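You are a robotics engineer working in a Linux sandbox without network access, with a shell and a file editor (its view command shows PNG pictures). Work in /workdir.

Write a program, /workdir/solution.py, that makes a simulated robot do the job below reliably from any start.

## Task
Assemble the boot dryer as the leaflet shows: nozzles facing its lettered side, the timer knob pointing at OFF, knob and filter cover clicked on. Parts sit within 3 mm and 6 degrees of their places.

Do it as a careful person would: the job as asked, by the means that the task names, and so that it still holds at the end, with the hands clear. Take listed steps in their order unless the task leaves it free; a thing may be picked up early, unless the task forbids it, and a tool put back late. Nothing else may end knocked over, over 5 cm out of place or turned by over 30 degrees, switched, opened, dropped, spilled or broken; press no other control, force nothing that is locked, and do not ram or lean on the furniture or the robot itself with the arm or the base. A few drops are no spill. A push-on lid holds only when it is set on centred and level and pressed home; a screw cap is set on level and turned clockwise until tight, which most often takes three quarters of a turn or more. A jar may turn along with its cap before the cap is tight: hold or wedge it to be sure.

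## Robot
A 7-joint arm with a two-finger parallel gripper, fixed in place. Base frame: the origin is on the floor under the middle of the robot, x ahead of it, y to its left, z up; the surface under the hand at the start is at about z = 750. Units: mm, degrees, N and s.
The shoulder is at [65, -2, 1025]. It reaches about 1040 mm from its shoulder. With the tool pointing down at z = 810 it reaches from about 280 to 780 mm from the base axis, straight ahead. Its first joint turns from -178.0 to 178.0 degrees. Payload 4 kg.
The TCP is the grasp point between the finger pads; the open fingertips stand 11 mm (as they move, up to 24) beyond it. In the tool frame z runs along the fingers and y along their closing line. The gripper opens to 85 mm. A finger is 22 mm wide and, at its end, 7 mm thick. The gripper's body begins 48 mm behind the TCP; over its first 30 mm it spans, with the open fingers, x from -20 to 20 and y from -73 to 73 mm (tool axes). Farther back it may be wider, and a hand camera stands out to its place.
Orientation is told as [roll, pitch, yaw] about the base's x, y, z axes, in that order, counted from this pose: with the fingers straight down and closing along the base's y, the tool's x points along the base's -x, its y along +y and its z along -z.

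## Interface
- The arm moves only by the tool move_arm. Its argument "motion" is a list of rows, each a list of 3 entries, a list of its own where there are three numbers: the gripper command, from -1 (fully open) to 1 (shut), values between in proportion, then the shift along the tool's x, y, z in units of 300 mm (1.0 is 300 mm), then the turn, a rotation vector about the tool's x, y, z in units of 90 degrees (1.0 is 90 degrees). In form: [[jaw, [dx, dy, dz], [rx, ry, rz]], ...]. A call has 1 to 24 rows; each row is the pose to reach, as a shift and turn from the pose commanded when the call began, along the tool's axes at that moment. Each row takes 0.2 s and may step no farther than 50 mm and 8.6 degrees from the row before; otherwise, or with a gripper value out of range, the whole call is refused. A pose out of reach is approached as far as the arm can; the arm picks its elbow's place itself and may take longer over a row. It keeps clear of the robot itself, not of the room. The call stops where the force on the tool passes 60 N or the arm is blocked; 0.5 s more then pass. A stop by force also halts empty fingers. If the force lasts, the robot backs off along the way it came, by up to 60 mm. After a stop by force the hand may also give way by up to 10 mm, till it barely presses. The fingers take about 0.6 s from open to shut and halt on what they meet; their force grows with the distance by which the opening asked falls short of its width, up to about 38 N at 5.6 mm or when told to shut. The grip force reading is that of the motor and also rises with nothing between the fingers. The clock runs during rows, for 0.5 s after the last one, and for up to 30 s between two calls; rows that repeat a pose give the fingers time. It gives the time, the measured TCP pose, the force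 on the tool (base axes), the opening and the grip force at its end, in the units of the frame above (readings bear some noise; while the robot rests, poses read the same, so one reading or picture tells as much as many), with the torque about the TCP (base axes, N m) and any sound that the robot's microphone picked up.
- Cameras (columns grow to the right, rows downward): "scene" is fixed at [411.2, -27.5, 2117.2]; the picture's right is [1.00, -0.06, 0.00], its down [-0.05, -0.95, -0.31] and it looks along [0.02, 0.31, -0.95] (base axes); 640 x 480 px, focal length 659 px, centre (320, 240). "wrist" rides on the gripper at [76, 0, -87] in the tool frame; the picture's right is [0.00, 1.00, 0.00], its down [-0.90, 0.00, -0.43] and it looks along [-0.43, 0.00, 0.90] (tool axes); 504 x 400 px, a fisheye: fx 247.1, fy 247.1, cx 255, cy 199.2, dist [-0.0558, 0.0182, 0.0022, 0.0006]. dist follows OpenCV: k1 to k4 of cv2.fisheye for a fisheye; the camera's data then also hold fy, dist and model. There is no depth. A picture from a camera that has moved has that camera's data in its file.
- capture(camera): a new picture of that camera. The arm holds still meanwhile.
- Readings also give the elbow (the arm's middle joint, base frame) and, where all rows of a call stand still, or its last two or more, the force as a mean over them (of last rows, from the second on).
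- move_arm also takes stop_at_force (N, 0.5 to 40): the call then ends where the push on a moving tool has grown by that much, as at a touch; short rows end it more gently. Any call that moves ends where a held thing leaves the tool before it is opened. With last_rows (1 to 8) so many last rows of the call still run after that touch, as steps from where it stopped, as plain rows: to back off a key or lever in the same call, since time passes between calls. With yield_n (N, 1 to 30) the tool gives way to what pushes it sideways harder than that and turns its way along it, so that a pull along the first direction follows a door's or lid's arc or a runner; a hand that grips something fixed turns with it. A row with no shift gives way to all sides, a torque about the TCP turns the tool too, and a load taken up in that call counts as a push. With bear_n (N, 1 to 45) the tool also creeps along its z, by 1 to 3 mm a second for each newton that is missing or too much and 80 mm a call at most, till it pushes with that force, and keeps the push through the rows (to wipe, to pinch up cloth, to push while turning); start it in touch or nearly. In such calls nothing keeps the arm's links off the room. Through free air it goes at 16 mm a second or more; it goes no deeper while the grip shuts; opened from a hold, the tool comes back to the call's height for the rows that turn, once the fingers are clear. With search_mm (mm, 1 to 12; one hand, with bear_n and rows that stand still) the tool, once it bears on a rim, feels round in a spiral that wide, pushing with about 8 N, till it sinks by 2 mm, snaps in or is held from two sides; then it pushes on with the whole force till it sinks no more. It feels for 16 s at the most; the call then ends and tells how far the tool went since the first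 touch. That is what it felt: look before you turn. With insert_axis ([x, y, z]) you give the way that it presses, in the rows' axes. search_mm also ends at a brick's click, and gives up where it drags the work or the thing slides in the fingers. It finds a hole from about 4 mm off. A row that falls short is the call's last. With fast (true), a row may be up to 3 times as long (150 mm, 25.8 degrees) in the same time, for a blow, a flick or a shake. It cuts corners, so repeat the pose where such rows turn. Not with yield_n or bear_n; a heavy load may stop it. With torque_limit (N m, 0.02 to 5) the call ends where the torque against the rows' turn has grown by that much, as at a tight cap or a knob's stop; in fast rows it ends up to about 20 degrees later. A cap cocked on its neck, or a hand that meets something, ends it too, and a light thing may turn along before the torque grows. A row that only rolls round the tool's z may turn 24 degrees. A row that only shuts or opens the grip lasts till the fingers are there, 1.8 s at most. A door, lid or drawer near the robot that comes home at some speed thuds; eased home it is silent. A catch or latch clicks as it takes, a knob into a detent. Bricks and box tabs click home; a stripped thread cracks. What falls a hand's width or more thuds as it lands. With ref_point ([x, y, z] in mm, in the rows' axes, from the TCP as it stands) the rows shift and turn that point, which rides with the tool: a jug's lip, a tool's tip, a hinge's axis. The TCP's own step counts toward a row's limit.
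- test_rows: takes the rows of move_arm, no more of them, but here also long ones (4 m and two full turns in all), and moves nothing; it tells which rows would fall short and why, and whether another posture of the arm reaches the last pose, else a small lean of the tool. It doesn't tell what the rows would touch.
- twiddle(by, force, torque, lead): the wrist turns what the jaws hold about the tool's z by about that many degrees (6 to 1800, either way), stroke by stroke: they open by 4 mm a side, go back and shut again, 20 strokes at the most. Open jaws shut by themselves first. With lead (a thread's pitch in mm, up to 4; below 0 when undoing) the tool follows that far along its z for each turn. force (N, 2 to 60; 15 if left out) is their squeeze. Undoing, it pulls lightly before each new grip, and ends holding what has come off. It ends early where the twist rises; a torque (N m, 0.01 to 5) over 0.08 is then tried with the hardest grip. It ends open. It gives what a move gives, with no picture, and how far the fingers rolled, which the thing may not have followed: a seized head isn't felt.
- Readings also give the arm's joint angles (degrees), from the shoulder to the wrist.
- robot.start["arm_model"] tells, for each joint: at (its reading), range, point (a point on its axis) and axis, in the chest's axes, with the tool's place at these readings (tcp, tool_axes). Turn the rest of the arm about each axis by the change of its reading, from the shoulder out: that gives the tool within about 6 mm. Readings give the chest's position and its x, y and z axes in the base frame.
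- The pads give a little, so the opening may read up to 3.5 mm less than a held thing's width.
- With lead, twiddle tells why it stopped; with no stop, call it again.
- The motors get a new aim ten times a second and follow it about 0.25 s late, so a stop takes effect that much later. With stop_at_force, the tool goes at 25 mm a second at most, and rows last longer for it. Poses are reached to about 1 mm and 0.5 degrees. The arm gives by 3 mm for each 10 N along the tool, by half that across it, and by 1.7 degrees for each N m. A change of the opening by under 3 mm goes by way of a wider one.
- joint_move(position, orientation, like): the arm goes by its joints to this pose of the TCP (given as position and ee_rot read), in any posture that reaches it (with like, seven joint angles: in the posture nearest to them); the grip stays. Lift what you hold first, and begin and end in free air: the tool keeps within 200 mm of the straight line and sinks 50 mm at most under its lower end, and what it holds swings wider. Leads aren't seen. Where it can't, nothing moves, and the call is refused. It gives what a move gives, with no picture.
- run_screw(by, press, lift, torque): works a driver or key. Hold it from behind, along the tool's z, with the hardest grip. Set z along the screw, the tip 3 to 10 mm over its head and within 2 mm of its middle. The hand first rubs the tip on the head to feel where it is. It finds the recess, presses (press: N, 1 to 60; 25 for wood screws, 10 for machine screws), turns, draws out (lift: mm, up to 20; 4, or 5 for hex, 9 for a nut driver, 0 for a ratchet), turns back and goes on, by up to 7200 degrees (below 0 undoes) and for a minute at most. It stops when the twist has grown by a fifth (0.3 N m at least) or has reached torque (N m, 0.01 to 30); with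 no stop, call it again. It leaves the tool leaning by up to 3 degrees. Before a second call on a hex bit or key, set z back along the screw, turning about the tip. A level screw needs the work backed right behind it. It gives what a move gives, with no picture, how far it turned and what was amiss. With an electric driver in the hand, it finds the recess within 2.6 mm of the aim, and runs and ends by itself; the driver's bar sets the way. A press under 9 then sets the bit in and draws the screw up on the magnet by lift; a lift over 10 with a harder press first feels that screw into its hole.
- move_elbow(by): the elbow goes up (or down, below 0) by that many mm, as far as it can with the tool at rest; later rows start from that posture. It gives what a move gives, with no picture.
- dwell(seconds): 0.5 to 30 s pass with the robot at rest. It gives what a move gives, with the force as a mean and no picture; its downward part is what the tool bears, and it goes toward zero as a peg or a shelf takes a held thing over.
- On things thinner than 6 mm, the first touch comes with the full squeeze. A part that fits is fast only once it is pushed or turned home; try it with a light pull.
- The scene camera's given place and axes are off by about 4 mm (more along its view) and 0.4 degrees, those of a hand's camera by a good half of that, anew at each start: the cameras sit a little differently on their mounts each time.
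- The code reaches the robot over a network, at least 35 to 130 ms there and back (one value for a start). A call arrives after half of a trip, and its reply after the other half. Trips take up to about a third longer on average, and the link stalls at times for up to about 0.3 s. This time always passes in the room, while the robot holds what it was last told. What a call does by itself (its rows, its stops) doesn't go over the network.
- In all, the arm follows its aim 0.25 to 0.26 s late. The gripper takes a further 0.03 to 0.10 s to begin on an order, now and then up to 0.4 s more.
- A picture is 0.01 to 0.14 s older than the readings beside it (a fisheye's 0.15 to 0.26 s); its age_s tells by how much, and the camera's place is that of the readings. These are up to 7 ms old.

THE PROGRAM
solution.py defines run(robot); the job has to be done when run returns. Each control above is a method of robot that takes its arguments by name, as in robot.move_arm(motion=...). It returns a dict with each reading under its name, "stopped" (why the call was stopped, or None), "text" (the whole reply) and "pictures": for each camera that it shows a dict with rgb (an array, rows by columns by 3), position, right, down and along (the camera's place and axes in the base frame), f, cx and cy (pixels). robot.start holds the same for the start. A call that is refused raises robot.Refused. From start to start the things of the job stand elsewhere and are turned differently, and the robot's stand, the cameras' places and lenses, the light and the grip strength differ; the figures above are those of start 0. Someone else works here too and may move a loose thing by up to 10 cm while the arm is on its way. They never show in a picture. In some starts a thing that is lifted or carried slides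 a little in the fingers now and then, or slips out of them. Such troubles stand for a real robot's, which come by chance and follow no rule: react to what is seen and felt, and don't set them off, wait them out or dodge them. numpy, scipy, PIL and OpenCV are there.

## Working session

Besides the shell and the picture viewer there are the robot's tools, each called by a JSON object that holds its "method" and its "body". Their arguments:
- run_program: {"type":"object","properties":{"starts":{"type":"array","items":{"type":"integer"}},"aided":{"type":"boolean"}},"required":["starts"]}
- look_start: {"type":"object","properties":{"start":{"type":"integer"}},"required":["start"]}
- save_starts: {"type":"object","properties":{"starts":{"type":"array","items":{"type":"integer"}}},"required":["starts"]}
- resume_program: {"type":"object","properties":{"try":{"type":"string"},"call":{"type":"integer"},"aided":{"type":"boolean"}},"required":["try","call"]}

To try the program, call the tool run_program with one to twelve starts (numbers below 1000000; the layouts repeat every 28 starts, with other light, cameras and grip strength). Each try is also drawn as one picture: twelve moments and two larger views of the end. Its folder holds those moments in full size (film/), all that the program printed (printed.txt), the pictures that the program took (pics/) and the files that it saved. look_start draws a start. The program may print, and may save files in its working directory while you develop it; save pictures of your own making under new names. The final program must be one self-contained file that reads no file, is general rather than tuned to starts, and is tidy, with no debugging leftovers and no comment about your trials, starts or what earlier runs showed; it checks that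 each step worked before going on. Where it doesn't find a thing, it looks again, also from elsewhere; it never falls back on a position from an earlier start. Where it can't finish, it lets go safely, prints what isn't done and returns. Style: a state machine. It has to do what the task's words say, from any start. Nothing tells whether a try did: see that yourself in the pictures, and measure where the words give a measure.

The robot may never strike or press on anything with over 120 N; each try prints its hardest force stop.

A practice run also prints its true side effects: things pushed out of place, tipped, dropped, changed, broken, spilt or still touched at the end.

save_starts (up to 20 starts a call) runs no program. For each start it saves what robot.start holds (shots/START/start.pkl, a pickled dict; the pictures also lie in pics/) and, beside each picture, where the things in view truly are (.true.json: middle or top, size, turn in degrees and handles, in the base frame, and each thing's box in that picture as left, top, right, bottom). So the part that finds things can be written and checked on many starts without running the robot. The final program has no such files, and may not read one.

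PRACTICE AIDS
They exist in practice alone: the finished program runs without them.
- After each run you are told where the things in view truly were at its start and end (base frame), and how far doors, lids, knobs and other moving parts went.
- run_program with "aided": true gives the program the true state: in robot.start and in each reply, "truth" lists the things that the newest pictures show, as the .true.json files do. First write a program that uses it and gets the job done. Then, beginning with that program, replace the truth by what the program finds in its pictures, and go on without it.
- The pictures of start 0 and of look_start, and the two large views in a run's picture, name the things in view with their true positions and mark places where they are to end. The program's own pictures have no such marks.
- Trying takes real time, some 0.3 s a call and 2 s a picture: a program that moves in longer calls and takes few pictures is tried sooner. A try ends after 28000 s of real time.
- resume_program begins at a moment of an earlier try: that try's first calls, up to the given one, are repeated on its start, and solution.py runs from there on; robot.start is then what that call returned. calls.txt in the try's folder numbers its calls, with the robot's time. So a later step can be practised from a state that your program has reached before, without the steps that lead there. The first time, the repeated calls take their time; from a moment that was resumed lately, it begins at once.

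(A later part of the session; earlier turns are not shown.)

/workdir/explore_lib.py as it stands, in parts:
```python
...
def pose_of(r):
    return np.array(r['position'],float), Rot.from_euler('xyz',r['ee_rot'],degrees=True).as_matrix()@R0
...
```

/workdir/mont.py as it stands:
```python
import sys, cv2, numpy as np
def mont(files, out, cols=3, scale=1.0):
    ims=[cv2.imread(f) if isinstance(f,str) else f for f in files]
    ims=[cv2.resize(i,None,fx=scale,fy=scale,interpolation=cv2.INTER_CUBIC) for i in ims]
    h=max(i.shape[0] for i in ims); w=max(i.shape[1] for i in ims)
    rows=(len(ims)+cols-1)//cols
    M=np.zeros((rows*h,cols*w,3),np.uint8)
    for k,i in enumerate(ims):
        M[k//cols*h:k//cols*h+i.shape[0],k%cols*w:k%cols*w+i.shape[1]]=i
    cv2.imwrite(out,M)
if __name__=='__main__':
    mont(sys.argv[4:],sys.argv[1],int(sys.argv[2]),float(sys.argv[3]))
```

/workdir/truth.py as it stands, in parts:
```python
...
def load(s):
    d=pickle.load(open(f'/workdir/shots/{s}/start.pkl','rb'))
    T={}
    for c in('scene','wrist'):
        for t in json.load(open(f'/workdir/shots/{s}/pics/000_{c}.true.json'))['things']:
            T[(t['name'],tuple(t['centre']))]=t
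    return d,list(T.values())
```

View /workdir/v/a.png

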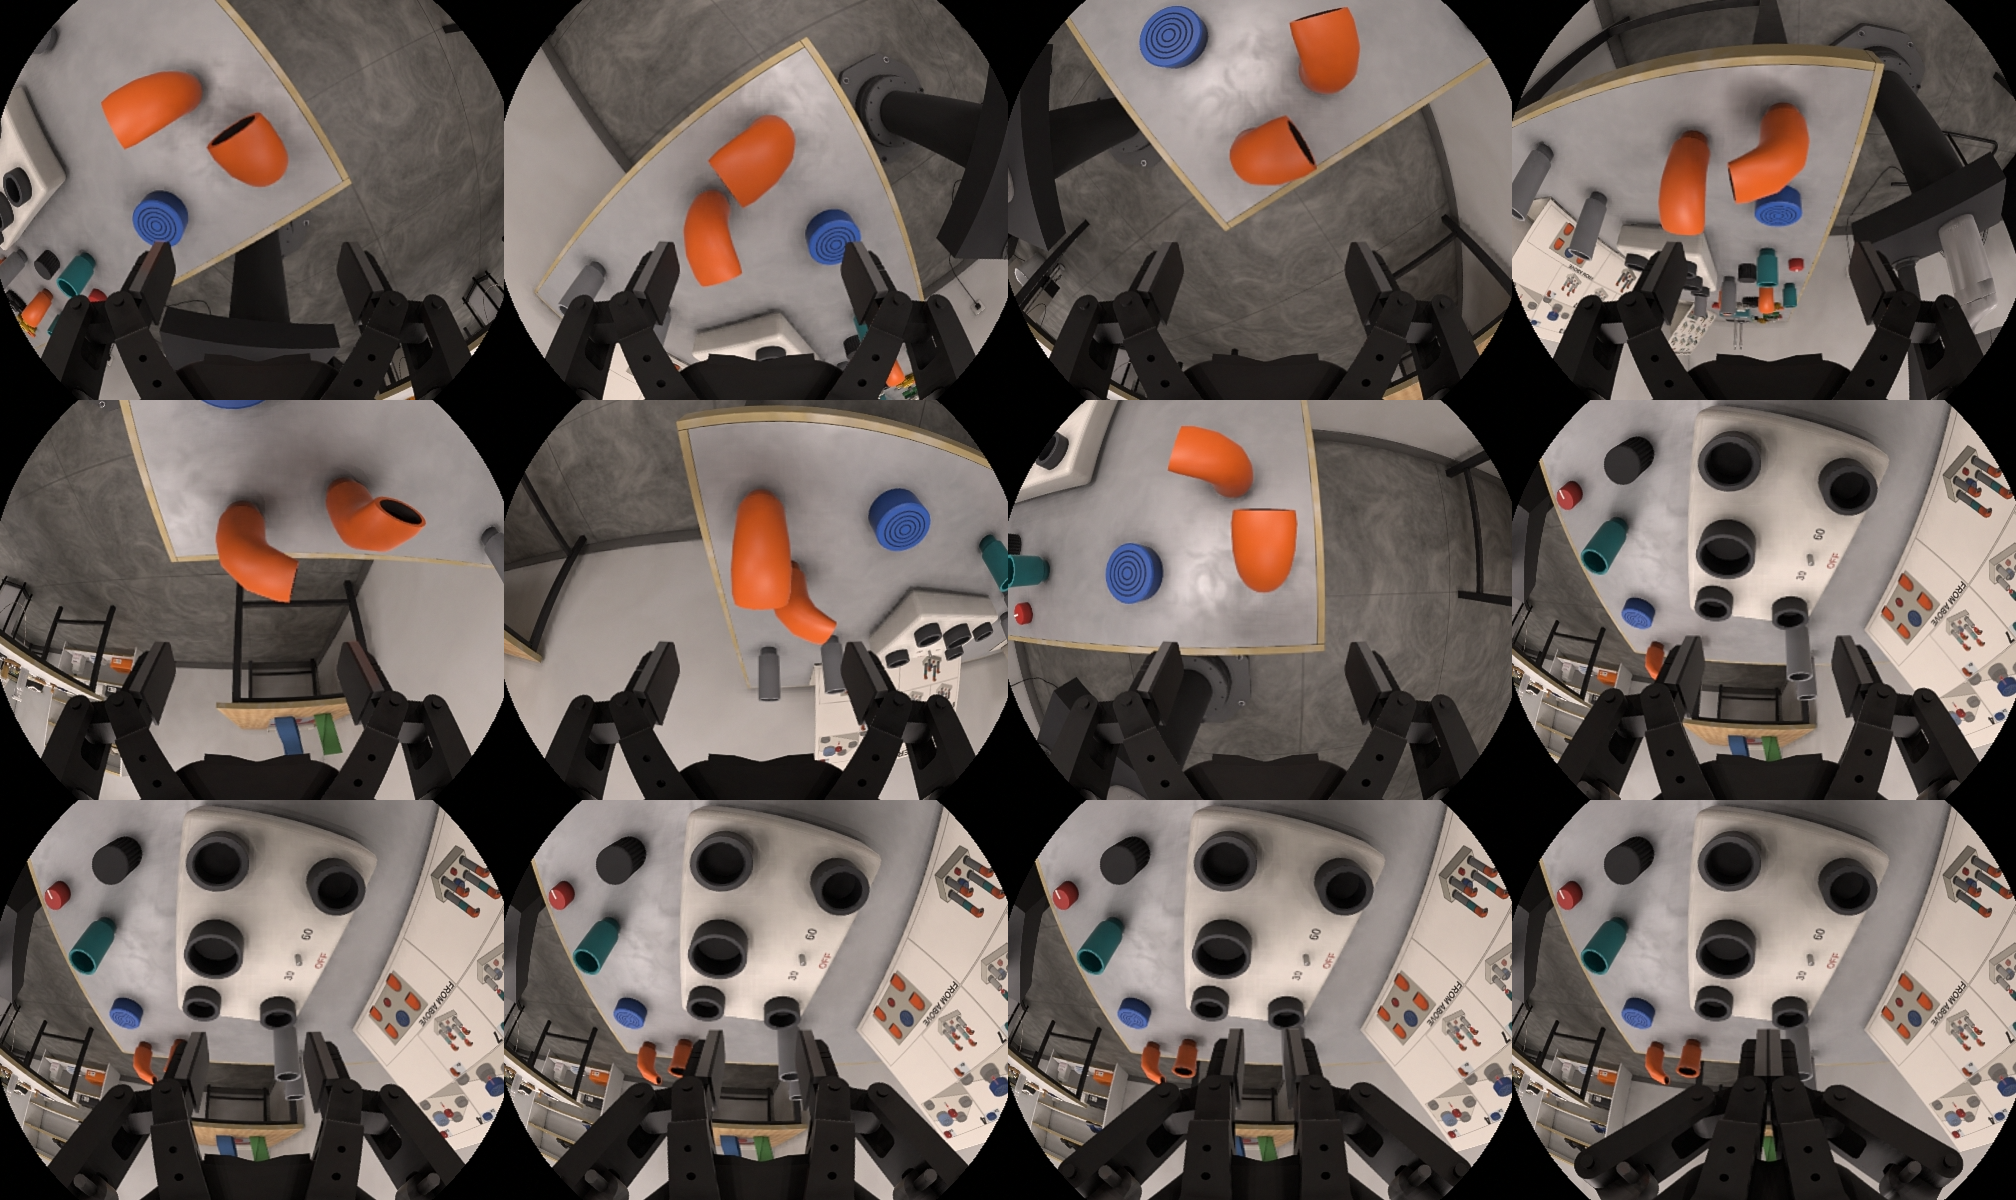

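```bash
cd /workdir; cat > vis0.py <<'E'
import numpy as np, cv2, pickle, json
from scipy.spatial.transform import Rotation as Rot
from explore_lib import *
class View:
    def __init__(s,pic):
        s.rgb=np.asarray(pic['rgb']); s.pos=np.array(pic['position'],float)
        A=np.array([pic['right'],pic['down'],pic['along']],float); u,_,vt=np.linalg.svd(A); s.A=u@vt
        s.f=pic['f']; s.c=np.array([pic['cx'],pic['cy']]); s.dist=pic.get('dist')
    def project(s,P,corr=None):
        q=(P-s.pos)@s.A.T
        f=s.f
        if corr is not None:
            q=Rot.from_rotvec(corr[3:6],degrees=True).apply(q.reshape(-1,3)-corr[:3]).reshape(q.shape)
            if len(corr)>6: f=f*(1+corr[6]/100)
        if s.dist is None: return s.c+f*q[...,:2]/q[...,2:]
        r=np.hypot(q[...,0],q[...,1])+1e-9; t=np.arctan2(r,q[...,2]); k=s.dist; t2=t*t
        td=t*(1+t2*(k[0]+t2*(k[1]+t2*(k[2]+t2*k[3]))))
        return s.c+f*q[...,:2]*(td/r)[...,None]
    def warp(s,o,ex,ey,w,h,res,corr=None):
        X,Y=np.meshgrid((np.arange(w)-(w-1)/2)*res,(np.arange(h)-(h-1)/2)*res)
        P=np.array(o)+X[...,None]*np.array(ex)+Y[...,None]*np.array(ey)
        uv=s.project(P,corr).astype(np.float32)
        return cv2.remap(s.rgb,uv[...,0],uv[...,1],cv2.INTER_CUBIC)
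def loadpic(path):
    d=json.load(open(path+'.json')); d['rgb']=cv2.imread(path+'.png')[:,:,::-1].copy(); return d
E
python3 - <<'E'
from vis0 import *
from mont import mont
L=pickle.load(open('data_a.pkl','rb'))
A=[];b=[]
for l in L:
    p,R=pose_of(l['read']); A.append(np.c_[R,np.eye(3)]); b.append(l['pic']['position']-p)
x=np.linalg.lstsq(np.vstack(A),np.concatenate(b),rcond=None)[0]; print(x.round(2),(np.vstack(A)@x-np.concatenate(b)).reshape(-1,3).std(0))
a=np.radians(128); ex=[np.cos(a),np.sin(a),0]; ey=[np.sin(a),-np.cos(a),0]
ims=[]
for k,z in[(1,820),(2,820),(3,820),(1,800)]:
    v=View(L[k]['pic']); im=v.warp([438,453,z],ex,ey,1001,721,0.25)[:,:,::-1].copy()
    im=(255*(im/255.)**0.6).astype(np.uint8)
    for x in range(-120,121,10): cv2.line(im,(500+4*x,0),(500+4*x,720),(0,200,0) if x%50==0 else (200,160,0),1)
    for y in range(-90,91,10): cv2.line(im,(0,360+4*y),(1000,360+4*y),(0,200,0) if y%50==0 else (200,160,0),1)
    ims.append(im)
mont(ims,'v/a.png',2,0.9)
E
```

```text
[ 7.569e+01 -5.000e-02 -8.664e+01  1.100e-01  1.020e+00  8.000e-01] [0.12051487 0.19616479 0.14933084]
```

View /workdir/v/a.png

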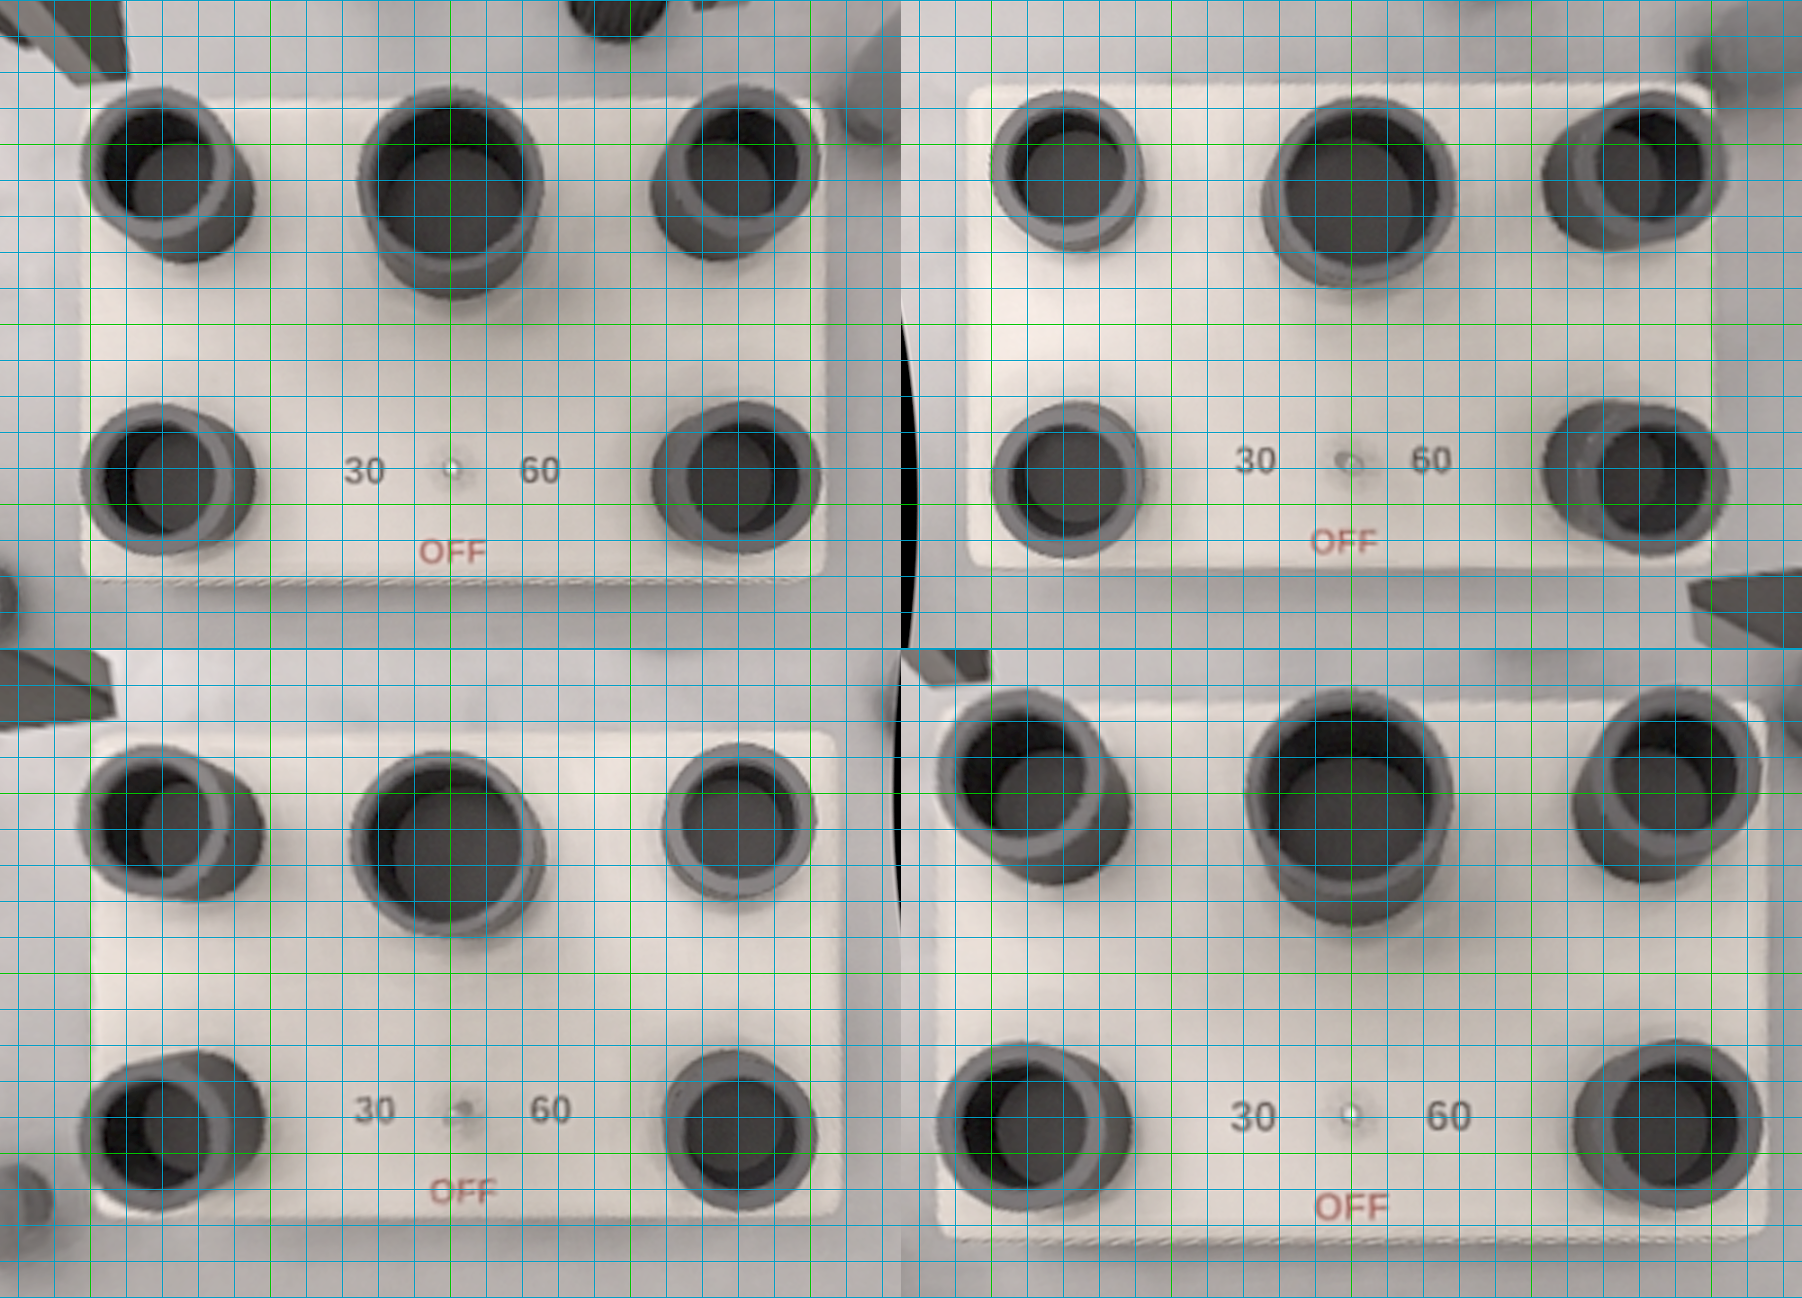

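```bash
mkdir -p /workdir/src; cd /workdir; cat > src/10_geom.py <<'E'
import itertools
from dataclasses import dataclass, field

import cv2
import numpy as np
from scipy.spatial.transform import Rotation

# ----------------------------------------------------------------------------
# Rigid motions. A pose is a 4 x 4 matrix; lengths in mm, angles in degrees.
# ----------------------------------------------------------------------------

UP = np.array([0.0, 0.0, 1.0])
TOOL_DOWN = np.diag([-1.0, 1.0, -1.0])


def pose(position=(0, 0, 0), rotation=None):
    result = np.eye(4)
    result[:3, 3] = position
    if rotation is not None:
        result[:3, :3] = rotation
    return result


def turn(vector):
    """Rotation matrix of a rotation vector."""
    return cv2.Rodrigues(np.radians(np.asarray(vector, float)))[0]


def turn_vector(rotation):
    return Rotation.from_matrix(rotation[:3, :3]).as_rotvec(degrees=True)


def yawed(angle):
    return turn([0, 0, angle])


def inverse(frame):
    return pose(-frame[:3, :3].T @ frame[:3, 3], frame[:3, :3].T)


def apply(frame, points):
    return np.asarray(points) @ frame[:3, :3].T + frame[:3, 3]


def shifted(frame, offset):
    return pose(frame[:3, 3] + offset, frame[:3, :3])


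def unit(vectors):
    return vectors / (np.linalg.norm(vectors, axis=-1, keepdims=True) + 1e-12)


def wrap(angle):
    return (angle + 180.0) % 360.0 - 180.0


def heading(vector):
    return float(np.degrees(np.arctan2(vector[1], vector[0])))


def tilt_of(frame):
    return float(np.degrees(np.arccos(np.clip(frame[2, 2], -1, 1))))


def flat_distance(a, b):
    return float(np.hypot(a[0] - b[0], a[1] - b[1]))


E
cat > src/20_mesh.py <<'E'
# ----------------------------------------------------------------------------
# Shapes: surfaces lofted through rings, with a rough colour for each band.
# ----------------------------------------------------------------------------

BACKDROP = (165, 165, 165)
HOLE = (25, 25, 25)


def ring(radius, z, at=(0, 0), sides=40):
    angles = np.arange(sides) * 2 * np.pi / sides
    return np.c_[at[0] + radius * np.cos(angles), at[1] + radius * np.sin(angles), np.full(sides, z)]


def lathe(profile, at=(0, 0), sides=40):
    """A loft from rows of (radius, height, colour of the band up to the next row)."""
    return [(ring(r, float(z), at, sides), colour) for r, z, colour in profile]


def block(low, high, colour=None):
    (x0, y0, z0), (x1, y1, z1) = low, high
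    corners = np.array([[x0, y0], [x1, y0], [x1, y1], [x0, y1]], float)
    middle = np.tile(corners.mean(0), (4, 1))
    levels = ((middle, z0), (corners, z0), (corners, z1), (middle, z1))
    return [(np.c_[xy, np.full(4, z)], colour) for xy, z in levels]


class Shape:
    """A mesh of quads. Bands without a colour hide things but give no edges."""

    def __init__(self, *lofts):
        quads, colours, edges = [], [], []
        for loft in lofts:
            first, sides = len(quads), len(loft[0][0])
            for band, ((low, colour), (high, _)) in enumerate(zip(loft, loft[1:])):
                for k in range(sides):
                    n, here = (k + 1) % sides, len(quads)
                    quads.append([low[k], low[n], high[n], high[k]])
                    colours.append(colour or (np.nan,) * 3)
                    edges.append((low[n], high[n], here, first + band * sides + n))
                    if band:
                        edges.append((low[k], low[n], here - sides, here))
        self.quads, self.colours = np.array(quads), np.array(colours, float)
        self.normals = unit(np.cross(self.quads[:, 2] - self.quads[:, 0], self.quads[:, 3] - self.quads[:, 1]))
        self.middles = self.quads.mean(1)
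        self.ends = np.array([edge[:2] for edge in edges])
        self.faces = np.array([edge[2:] for edge in edges])
        self.centre = (self.quads.min((0, 1)) + self.quads.max((0, 1))) / 2
        self.radius = np.linalg.norm(self.quads - self.centre, axis=2).max()

    def facing(self, eye):
        return np.sum(self.normals * (eye - self.middles), 1) > 0

    def outline(self, eye, spacing):
        """Points on the edges seen from eye: place, tangent, a way into the band, colour step."""
        front = self.facing(eye)
        a, b = self.faces.T
        near, far = np.where(front[a], a, b), np.where(front[a], b, a)
        rim = front[a] != front[b]
        open_air = rim & np.any(self.colours[far] != HOLE, 1)
        step = self.colours[near] - np.where(open_air[:, None], BACKDROP, self.colours[far])
        keep = np.flatnonzero(front[near] & (np.nan_to_num(np.abs(step)).max(1) > 0))
        span = self.ends[keep, 1] - self.ends[keep, 0]
        run = np.r_[0, np.cumsum(np.linalg.norm(span, axis=1))]
        along = np.arange(spacing / 2, run[-1], spacing)
        index = np.searchsorted(run, along, side="right") - 1
        share = (along - run[index]) / np.diff(run)[index]
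        edge = keep[index]
        points = self.ends[edge, 0] + span[index] * share[:, None]
        inward = unit(self.middles[near[edge]] - self.ends[edge].mean(1))
        return points, unit(span[index]), inward, step[edge]

    def hides(self, eye, points):
        """Which of the points lie behind this shape as seen from eye."""
        rays = points - eye
        reach = np.linalg.norm(rays, axis=1)
        rays = rays / reach[:, None]
        hidden = np.zeros(len(points), bool)
        near = np.linalg.norm(np.cross(rays, self.centre - eye), axis=1) < self.radius
        if near.any():
            front = self.facing(eye)
            corners, normals = self.quads[front] - eye, self.normals[front]
            walls = np.cross(corners, np.roll(corners, -1, 1))
            inside = np.all((rays[near] @ walls.reshape(-1, 3).T).reshape(near.sum(), -1, 4) <= 1e-9, 2)
            slope = np.minimum(rays[near] @ normals.T, -1e-9)
            depth = np.sum(corners[:, 0] * normals, 1) / slope
            hidden[near] = np.any(inside & (depth < reach[near, None] - 3), 1)
        return hidden


E
cat > fit0.py <<'E'
exec(open('/workdir/src/10_geom.py').read()); exec(open('/workdir/src/20_mesh.py').read())
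from vis0 import View, pickle, loadpic, pose_of
from scipy.optimize import least_squares
def measure(view,shape,T,corr,reach,spacing=2.0,others=(),unsigned=False):
    eye=apply(inverse(T),view.pos+view.A.T@corr[:3])
    P,tg,inw,step=shape.outline(eye,spacing)
    ok=~shape.hides(eye,P)
    W=apply(T,P)
    for sh,To in others:
        ok&=~sh.hides(apply(inverse(To),view.pos),apply(inverse(To),W))
    uv=view.project(W,corr); t=unit(view.project(apply(T,P+tg*.1),corr)-uv); n=np.c_[t[:,1],-t[:,0]]
    n*=np.sign(np.sum(n*(view.project(apply(T,P+inw*.1),corr)-uv),1))[:,None]
    h,w=view.rgb.shape[:2]
    ok&=(uv[:,0]>5)&(uv[:,0]<w-5)&(uv[:,1]>5)&(uv[:,1]<h-5)&(np.linalg.norm(uv-view.c,axis=1)<250)
    P,uv,n,step=P[ok],uv[ok],n[ok],step[ok]
    if not len(P): return None
    if not hasattr(view,'img'): view.img=cv2.GaussianBlur(view.rgb.astype(np.float32),(0,0),0.6)
    s=np.arange(-reach-.5,reach+.51,.25)
    g=(uv[:,None]+n[:,None]*s[None,:,None]).astype(np.float32)
    prof=cv2.remap(view.img,g[...,0],g[...,1],cv2.INTER_CUBIC)
    d=prof[:,4:]-prof[:,:-4]; s=s[2:-2]
    m=step.mean(1,keepdims=True); wv=unit((step-m)+0.3*m)
    e=np.einsum('nsc,nc->ns',d,wv)
    if unsigned: e=np.abs(e)
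    pk=np.zeros(e.shape,bool); pk[:,1:-1]=(e[:,1:-1]>=e[:,:-2])&(e[:,1:-1]>e[:,2:])&(e[:,1:-1]>4)
    sc=np.where(pk,np.sqrt(np.abs(e))*np.exp(-.5*(s/(reach*.6))**2),0); k=sc.argmax(1); good=sc.max(1)>0
    k=np.clip(k,1,len(s)-2); i=np.arange(len(k)); a,b,c=e[i,k-1],e[i,k],e[i,k+1]
    off=s[k]+.25*np.clip(.5*(a-c)/np.minimum(a-2*b+c,-1e-6),-1,1)
    return dict(P=P[good],n=n[good],uv=(uv+n*off[:,None])[good],off=off[good],e=b[good],all=uv,step=step[good])
def draw(view,ms,z=4,box=None,gamma=0.7):
    im=cv2.resize((255*(view.rgb[:,:,::-1]/255.)**gamma).astype(np.uint8),None,fx=z,fy=z,interpolation=cv2.INTER_CUBIC)
    A=np.vstack([m['all'] for m in ms if m])
    for q in A: cv2.circle(im,tuple(np.round((q+.5)*z-.5).astype(int)),1,(0,255,0),-1)
    lo=np.maximum(A.min(0)-10,0).astype(int)*z; hi=(A.max(0)+10).astype(int)*z
    return im[lo[1]:hi[1],lo[0]:hi[0]]
E
cat > cal_base.py <<'E'
from fit0 import *
from mont import mont
L=pickle.load(open('data_a.pkl','rb')); V=[View(l['pic']) for l in L if l['tag']=='base']
V+=[View(loadpic(f'runs/006_start0/pics/{k}_wrist')) for k in('003','007','011')]
names='x y yaw z0 sx sy sy2 ro ri h deck fy fro fri fh cx cy cz rx ry rz f'.split()
p=dict(zip(names,[438,453,128,750,80,44,44,21,15.5,72,50,40,25,21,74,0,0,0,0,0,0,0]))
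def build(p):
    W=(45,45,45);TOP=(75,75,75)
    lo=[block((-115,-75,0),(115,75,p['deck']))]
    def col(ro,ri,h,at): return lathe([(0,p['deck'],W),(ro,p['deck'],W),(ro,h,W),(ri,h,HOLE),(ri,p['deck'],HOLE),(0,p['deck'],HOLE)],at,64)
    for sx in(-1,1):
        for y in(-p['sy'],p['sy2']): lo.append(col(p['ro'],p['ri'],p['h'],(sx*p['sx'],y)))
    lo.append(col(p['fro'],p['fri'],p['fh'],(0,p['fy'])))
    return Shape(*lo)
def cen(p): return np.array([[-p['sx'],-p['sy']],[-p['sx'],p['sy2']],[p['sx'],-p['sy']],[p['sx'],p['sy2']],[0,p['fy']]])
def T(p): return pose([p['x'],p['y'],p['z0']],yawed(p['yaw']))
def corr(p): return np.array([p[k] for k in 'cx cy cz rx ry rz f'.split()])
def morph(P,p0,p):
    c0=cen(p0); j=np.linalg.norm(P[:,None,:2]-c0,axis=2).argmin(1); d=P[:,:2]-c0[j]; r=np.linalg.norm(d,axis=1); big=j==4
    inner=r<np.where(big,p0['fro']+p0['fri'],p0['ro']+p0['ri'])/2
    dr=np.where(big,np.where(inner,p['fri']-p0['fri'],p['fro']-p0['fro']),np.where(inner,p['ri']-p0['ri'],p['ro']-p0['ro']))
    u=(P[:,2]-p0['deck'])/(np.where(big,p0['fh'],p0['h'])-p0['deck'])
    return np.c_[cen(p)[j]+d*(1+dr/r)[:,None],p['deck']+u*(np.where(big,p['fh'],p['h'])-p['deck'])]
for it,reach in enumerate([6,4,3,2,1.5,1.5]):
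    free='x y yaw cx cy cz rx ry rz'.split() if it<1 else [n for n in names if n not in('z0','sy2')]
    sh=build(p); M=[measure(v,sh,T(p),corr(p),reach) for v in V]; p0=dict(p)
    def res(x):
        q=dict(p0); q.update(zip(free,x)); q['sy2']=q['sy']
        return np.concatenate([np.sum(m['n']*(v.project(apply(T(q),morph(m['P'],p0,q)),corr(q))-m['uv']),1) for v,m in zip(V,M)])
    r=least_squares(res,[p[k] for k in free],loss='cauchy',f_scale=reach/6,diff_step=None,x_scale=1)
    p.update(zip(free,r.x)); p['sy2']=p['sy']
    print(len(r.fun),np.median(np.abs(r.fun)).round(3),{k:round(float(v),2) for k,v in p.items()})
print([np.median(np.abs(m['off'])).round(2) for m in M])
pickle.dump(p,open('cal0.pkl','wb'))
mont([draw(V[k],[M[k]],3) for k in(1,2,8,9)],'v/a.png',2,1)
E
python3 cal_base.py
```

```text
8954 0.877 {'x': 437.96, 'y': 453.76, 'yaw': 127.89, 'z0': 750.0, 'sx': 80.0, 'sy': 44.0, 'sy2': 44.0, 'ro': 21.0, 'ri': 15.5, 'h': 72.0, 'deck': 50.0, 'fy': 40.0, 'fro': 25.0, 'fri': 21.0, 'fh': 74.0, 'cx': -0.44, 'cy': -0.49, 'cz': 0.11, 'rx': -0.11, 'ry': 0.06, 'rz': -0.27, 'f': 0.0}
8852 0.265 {'x': 438.02, 'y': 453.88, 'yaw': 128.33, 'z0': 750.0, 'sx': 80.04, 'sy': 43.03, 'sy2': 43.03, 'ro': 20.97, 'ri': 15.48, 'h': 69.52, 'deck': 52.79, 'fy': 38.72, 'fro': 23.78, 'fri': 22.52, 'fh': 72.53, 'cx': -0.96, 'cy': -2.42, 'cz': 2.42, 'rx': 0.08, 'ry': -0.18, 'rz': 0.12, 'f': 0.08}
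8552 0.244 {'x': 438.03, 'y': 453.89, 'yaw': 128.35, 'z0': 750.0, 'sx': 80.05, 'sy': 43.0, 'sy2': 43.0, 'ro': 21.01, 'ri': 15.44, 'h': 69.28, 'deck': 52.67, 'fy': 38.49, 'fro': 23.16, 'fri': 22.86, 'fh': 72.95, 'cx': -0.99, 'cy': -2.47, 'cz': 2.18, 'rx': 0.07, 'ry': -0.19, 'rz': 0.14, 'f': 0.25}
8314 0.228 {'x': 438.03, 'y': 453.9, 'yaw': 128.36, 'z0': 750.0, 'sx': 80.06, 'sy': 43.01, 'sy2': 43.01, 'ro': 21.01, 'ri': 15.42, 'h': 69.28, 'deck': 52.64, 'fy': 38.5, 'fro': 22.94, 'fri': 22.91, 'fh': 73.01, 'cx': -1.0, 'cy': -2.47, 'cz': 2.11, 'rx': 0.06, 'ry': -0.19, 'rz': 0.15, 'f': 0.28}
8079 0.221 {'x': 438.04, 'y': 453.9, 'yaw': 128.35, 'z0': 750.0, 'sx': 80.05, 'sy': 43.0, 'sy2': 43.0, 'ro': 21.0, 'ri': 15.4, 'h': 69.31, 'deck': 52.68, 'fy': 38.48, 'fro': 22.83, 'fri': 22.92, 'fh': 73.11, 'cx': -0.97, 'cy': -2.46, 'cz': 2.12, 'rx': 0.07, 'ry': -0.18, 'rz': 0.14, 'f': 0.27}
7488 0.21 {'x': 438.04, 'y': 453.9, 'yaw': 128.35, 'z0': 750.0, 'sx': 80.05, 'sy': 43.0, 'sy2': 43.0, 'ro': 21.01, 'ri': 15.39, 'h': 69.31, 'deck': 52.71, 'fy': 38.46, 'fro': 22.72, 'fri': 22.94, 'fh': 73.43, 'cx': -0.96, 'cy': -2.47, 'cz': 2.19, 'rx': 0.07, 'ry': -0.18, 'rz': 0.14, 'f': 0.25}
[np.float64(0.17), np.float64(0.23), np.float64(0.2), np.float64(0.22), np.float64(0.21), np.float64(0.23), np.float64(0.2), np.float64(0.21), np.float64(0.24), np.float64(0.24), np.float64(0.18), np.float64(0.22), np.float64(0.24)]
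```

View /workdir/v/a.png

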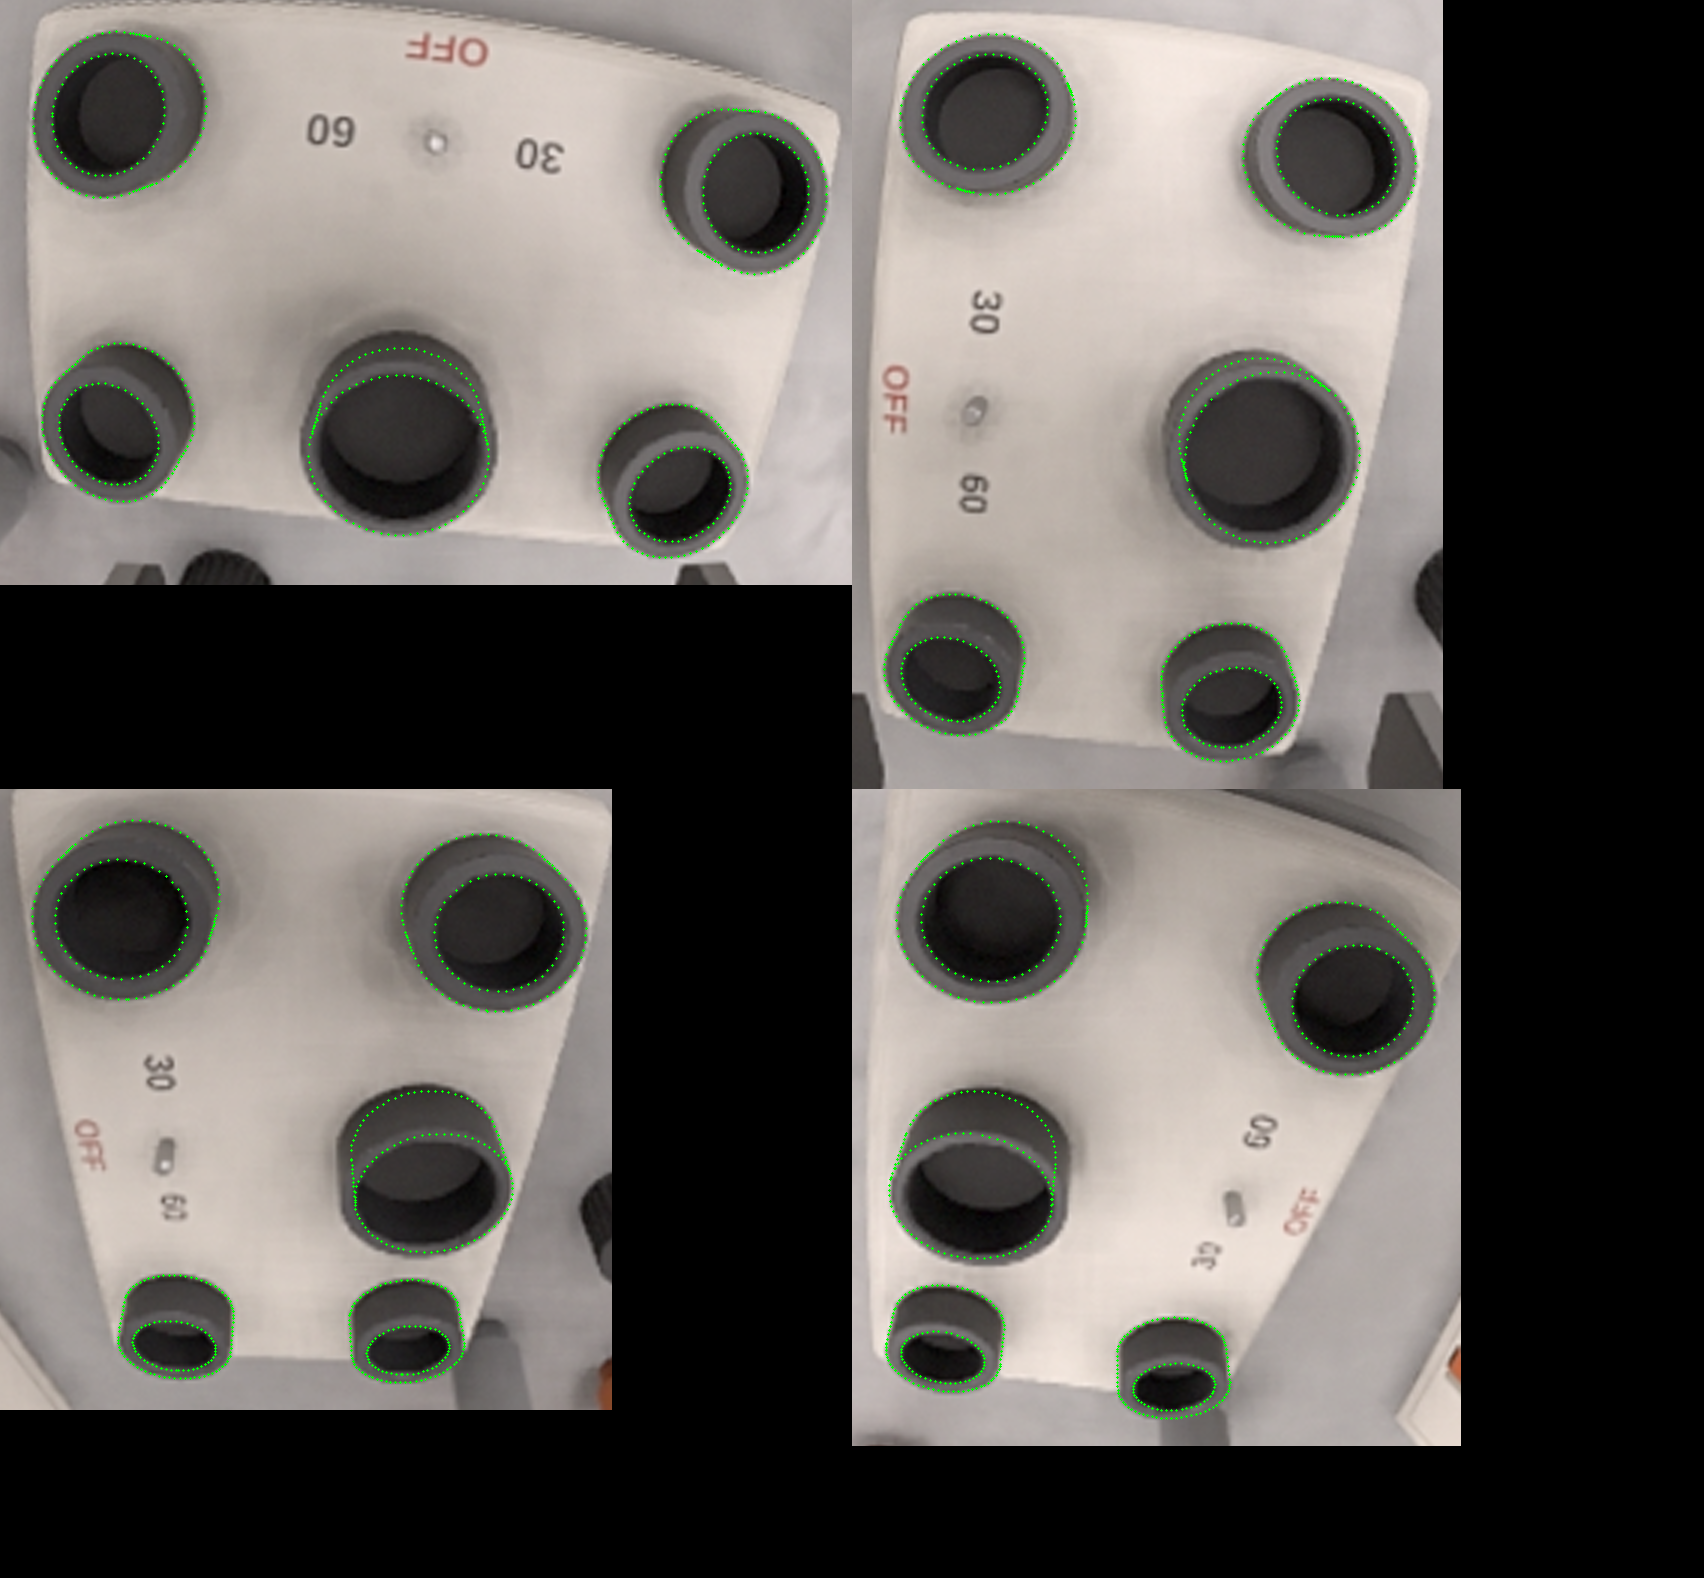

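```bash
cd /workdir; cat > calib.py <<'E'
from fit0 import *
from mont import mont
import glob
L=pickle.load(open('data_a.pkl','rb'))
VA=[View(l['pic']) for l in L if l['tag']!='jaw']+[View(loadpic(f[:-4])) for f in sorted(glob.glob('runs/006_start0/pics/*_wrist.png'))[1:]]
CORR=np.array([-.96,-2.47,2.19,.07,-.18,.14,.25])
FING=Shape(block((-13,40,-50),(13,75,14)),block((-13,-75,-50),(13,-40,14)),block((-22,-75,-150),(40,75,-45)))
def toolpose(v):
    A0=np.array([[0,1,0],[-.9029,0,-.43],[-.43,0,.9029]]); R=v.A.T@A0
    return pose(v.pos-R@[75.7,0,-86.6],R)
def calibrate(build,p,free,insts,V,reaches=(4,3,2,1.5,1.5),maxd=330,unsigned=False,posefree=(0,1),fixshape=1,corrfree=False,others=[]):
    p=dict(p); X=np.array(insts,float); corr=CORR.copy()
    T=lambda x:pose([x[0],x[1],750],yawed(x[2]))
    for it,reach in enumerate(reaches):
        sh=build(p); M=[]
        for j,x in enumerate(X):
            for v in V:
                if np.linalg.norm(v.pos-[x[0],x[1],790])>maxd: continue
                m=measure(v,sh,T(x),corr,reach,1.5,[(FING,toolpose(v))]+others,unsigned)
                if m is None or len(m['P'])<20: continue
                a=sh.ends[:,0]; d=sh.ends[:,1]-a; u=np.clip(np.einsum('nek,ek->ne',m['P'][:,None]-a,d)/(np.sum(d*d,1)+1e-9),0,1)
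                e=np.linalg.norm(a+u[...,None]*d-m['P'][:,None],axis=2).argmin(1); m.update(e=e,u=u[np.arange(len(e)),e],v=v,j=j); M.append(m)
        fr=free if it>=fixshape else []
        pf=list(posefree); nf=len(fr); cache={}
        def unpack(x):
            q=dict(p); q.update(zip(fr,x)); Y=X.copy(); Y[:,pf]=x[nf:nf+len(X)*len(pf)].reshape(len(X),-1); return q,Y,(x[-7:] if corrfree else corr)
        def res(x):
            q,Y,c=unpack(x); key=tuple(x[:nf])
            if key not in cache: cache[key]=build(q).ends
            E=cache[key]
            return np.concatenate([np.sum(m['n']*(m['v'].project(apply(T(Y[m['j']]),E[m['e'],0]*(1-m['u'][:,None])+E[m['e'],1]*m['u'][:,None]),c)-m['uv']),1) for m in M]+[0.05*(x[:nf]-[p[k] for k in fr])])
        r=least_squares(res,np.r_[[p[k] for k in fr],X[:,pf].ravel(),corr if corrfree else []],loss='cauchy',f_scale=reach/5,max_nfev=12)
        p,X,corr=unpack(r.x)
    print(len(M),len(r.fun),np.median(np.abs(r.fun)).round(3),{k:round(float(v),2) for k,v in p.items()},X.round(2).tolist(),corr.round(2) if corrfree else '')
    return p,X,M
def show(M,out,n=8,size=440,cols=4,idx=None):
    M=sorted(M,key=lambda m:-len(m['P']))[:n] if idx is None else [M[i] for i in idx]; ims=[]
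    for m in M:
        z=int(np.clip(size/(np.ptp(m['all'],axis=0).max()+20),1,10)); ims.append(draw(m['v'],[m],z))
    mont(ims,out,cols,1)
E
cat > c1.py <<'E'
from calib import *
def base(p):
    W=(45,45,45); lo=[block((-115,-75,0),(115,75,p['deck']-.2))]
    def col(ro,ri,h,at): return lathe([(0,p['deck'],W),(ro,p['deck'],W),(ro,h,W),(ri,h,HOLE),(ri,p['deck'],HOLE),(0,p['deck'],HOLE)],at)
    for sx in(-1,1):
        for y in(-p['sy'],p['sy']): lo.append(col(p['ro'],p['ri'],p['h'],(sx*p['sx'],y)))
    lo.append(col(p['fro'],p['fri'],p['fh'],(0,p['fy'])))
    return Shape(*lo)
p=dict(sx=80,sy=43,ro=21,ri=15.4,h=69.5,deck=52.5,fy=38,fro=25,fri=21,fh=74)
p,X,M=calibrate(base,p,list(p),[[438.04,453.9,128.35]],VA,(2,1.5,1.5),posefree=(0,1,2),fixshape=0,corrfree=True)
B=[(base(p),pose([438.04,453.9,750],yawed(128.35)))]
def tube(c,top):
    return lambda p:Shape(lathe([(0,0,c),(p['rs'],0,c),(p['rs'],p['hs'],c),(p['r'],p['hs'],c),(p['r'],p['h'],c),(p['ri'],p['h'],HOLE),(p['ri'],p['hs']+1,HOLE),(0,p['hs']+1,HOLE)]))
p=dict(rs=15,hs=16,r=19,h=96,ri=15.5)
_,_,M1=calibrate(tube((110,110,110),0),p,list(p),[[618,364,0],[260,518,0],[720,315,0]],VA,(2,2,1.5,1.5),others=B,maxd=300)
p=dict(rs=15,hs=16,r=19,h=66,ri=15.5)
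_,_,M2=calibrate(tube((20,90,90),0),p,list(p),[[317,318,0]],VA[:17],(2,2,1.5,1.5),others=B,maxd=400)
def cyl(c): return lambda p:Shape(lathe([(0,0,c),(p['r'],0,c),(p['r'],p['h'],c),(0,p['h'],c)]))
_,_,M3=calibrate(cyl((40,40,40)),dict(r=20,h=34),['r','h'],[[286,413,0]],VA,(3,2,1.5),others=B)
_,_,M4=calibrate(cyl((45,75,150)),dict(r=28.5,h=24),['r','h'],[[421,187,0]],VA,(3,2,1.5),others=B)
_,_,M5=calibrate(cyl((150,45,45)),dict(r=16,h=19),['r','h'],[[236,318,0]],VA,(3,2,1.5),others=B,maxd=400)
top=lambda M,n:sorted(M,key=lambda m:np.linalg.norm(m['v'].pos-[*X0[id(M)],790]))[:n]
X0={id(M1):(618,364),id(M2):(317,318),id(M3):(286,413),id(M4):(421,187),id(M5):(236,318)}
MM=top([m for m in M1 if m['j']==0],0) if 0 else top(M1,3)+top(M2,1)+top(M3,1)+top(M4,2)+top(M5,1)
show(MM,'v/a.png',idx=range(8))
E
time python3 c1.py
```

```text
20 12496 0.201 {'sx': 79.9, 'sy': 42.92, 'ro': 20.99, 'ri': 15.38, 'h': 69.23, 'deck': 52.57, 'fy': 35.96, 'fro': 25.0, 'fri': 21.08, 'fh': 73.49} [[438.03, 453.95, 128.14]] [-0.85 -2.53  2.23  0.05 -0.11 -0.06  0.43]
13 1771 0.234 {'rs': 14.24, 'hs': 14.64, 'r': 18.55, 'h': 95.31, 'ri': 15.12} [[619.22, 364.6, 0.0], [259.52, 517.21, 0.0], [721.4, 314.6, 0.0]] 
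9 1599 0.238 {'rs': 13.96, 'hs': 15.47, 'r': 18.76, 'h': 65.35, 'ri': 15.17} [[317.45, 317.18, 0.0]] 
11 1208 0.248 {'r': 19.86, 'h': 33.31} [[285.98, 412.2, 0.0]] 
13 1449 0.216 {'r': 28.26, 'h': 23.59} [[421.19, 187.01, 0.0]] 
9 740 0.303 {'r': 15.77, 'h': 16.53} [[236.4, 317.69, 0.0]] 
real	0m10.804s
user	0m19.781s
sys	0m0.785s
```

View /workdir/v/a.png

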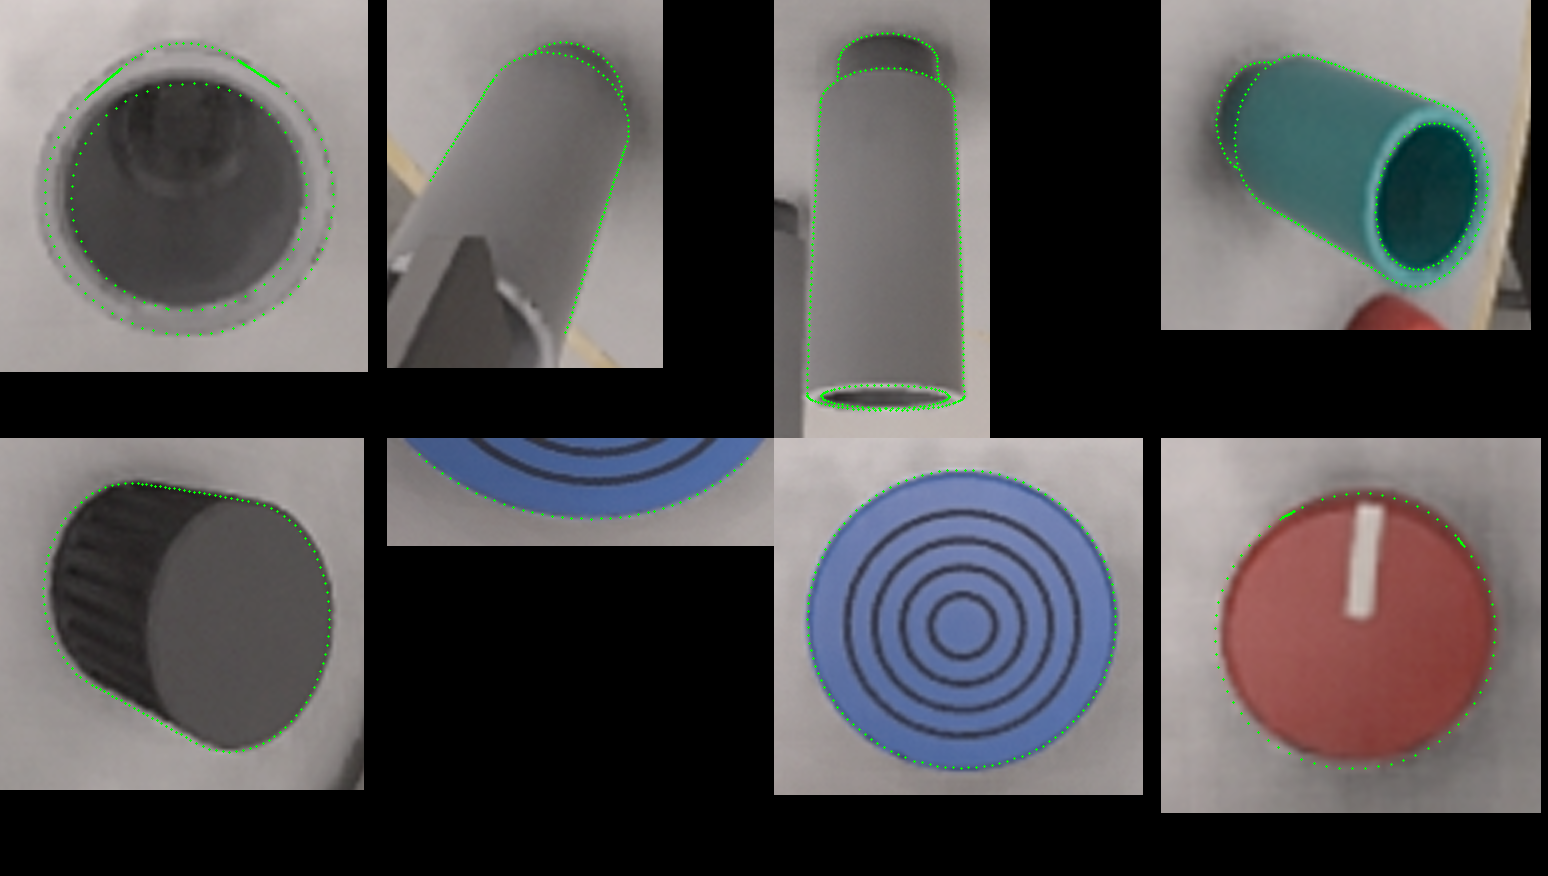

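```bash
cd /workdir; cat > c2.py <<'E'
from calib import *
ims=[]
a=np.radians(43); ex=np.array([np.cos(a),np.sin(a),0])
for v in VA:
    d=v.pos-[516,101,790]
    if np.linalg.norm(d)<230 and abs(d@[-np.sin(a),np.cos(a),0])/np.linalg.norm(d)>.6:
        im=v.warp(np.array([516,101.7,795])+ex*10,ex,[0,0,-1],601,801,0.125,CORR)[:,:,::-1].copy()
        for x in range(-30,41,10): cv2.line(im,(220+8*x,0),(220+8*x,800),(0,200,0) if x==0 else (200,160,0),1)
        for y in range(0,91,10): cv2.line(im,(0,760-8*y),(600,760-8*y),(0,200,0) if y%50==0 else (200,160,0),1)
        ims.append(im); print(d.round())
mont(ims[:4],'v/a.png',4,0.7)
E
python3 c2.py
```

```text
[ 88. -89. 138.]
[-85.  94. 139.]
[-113.   77.  120.]
[-132.   74.   86.]
```

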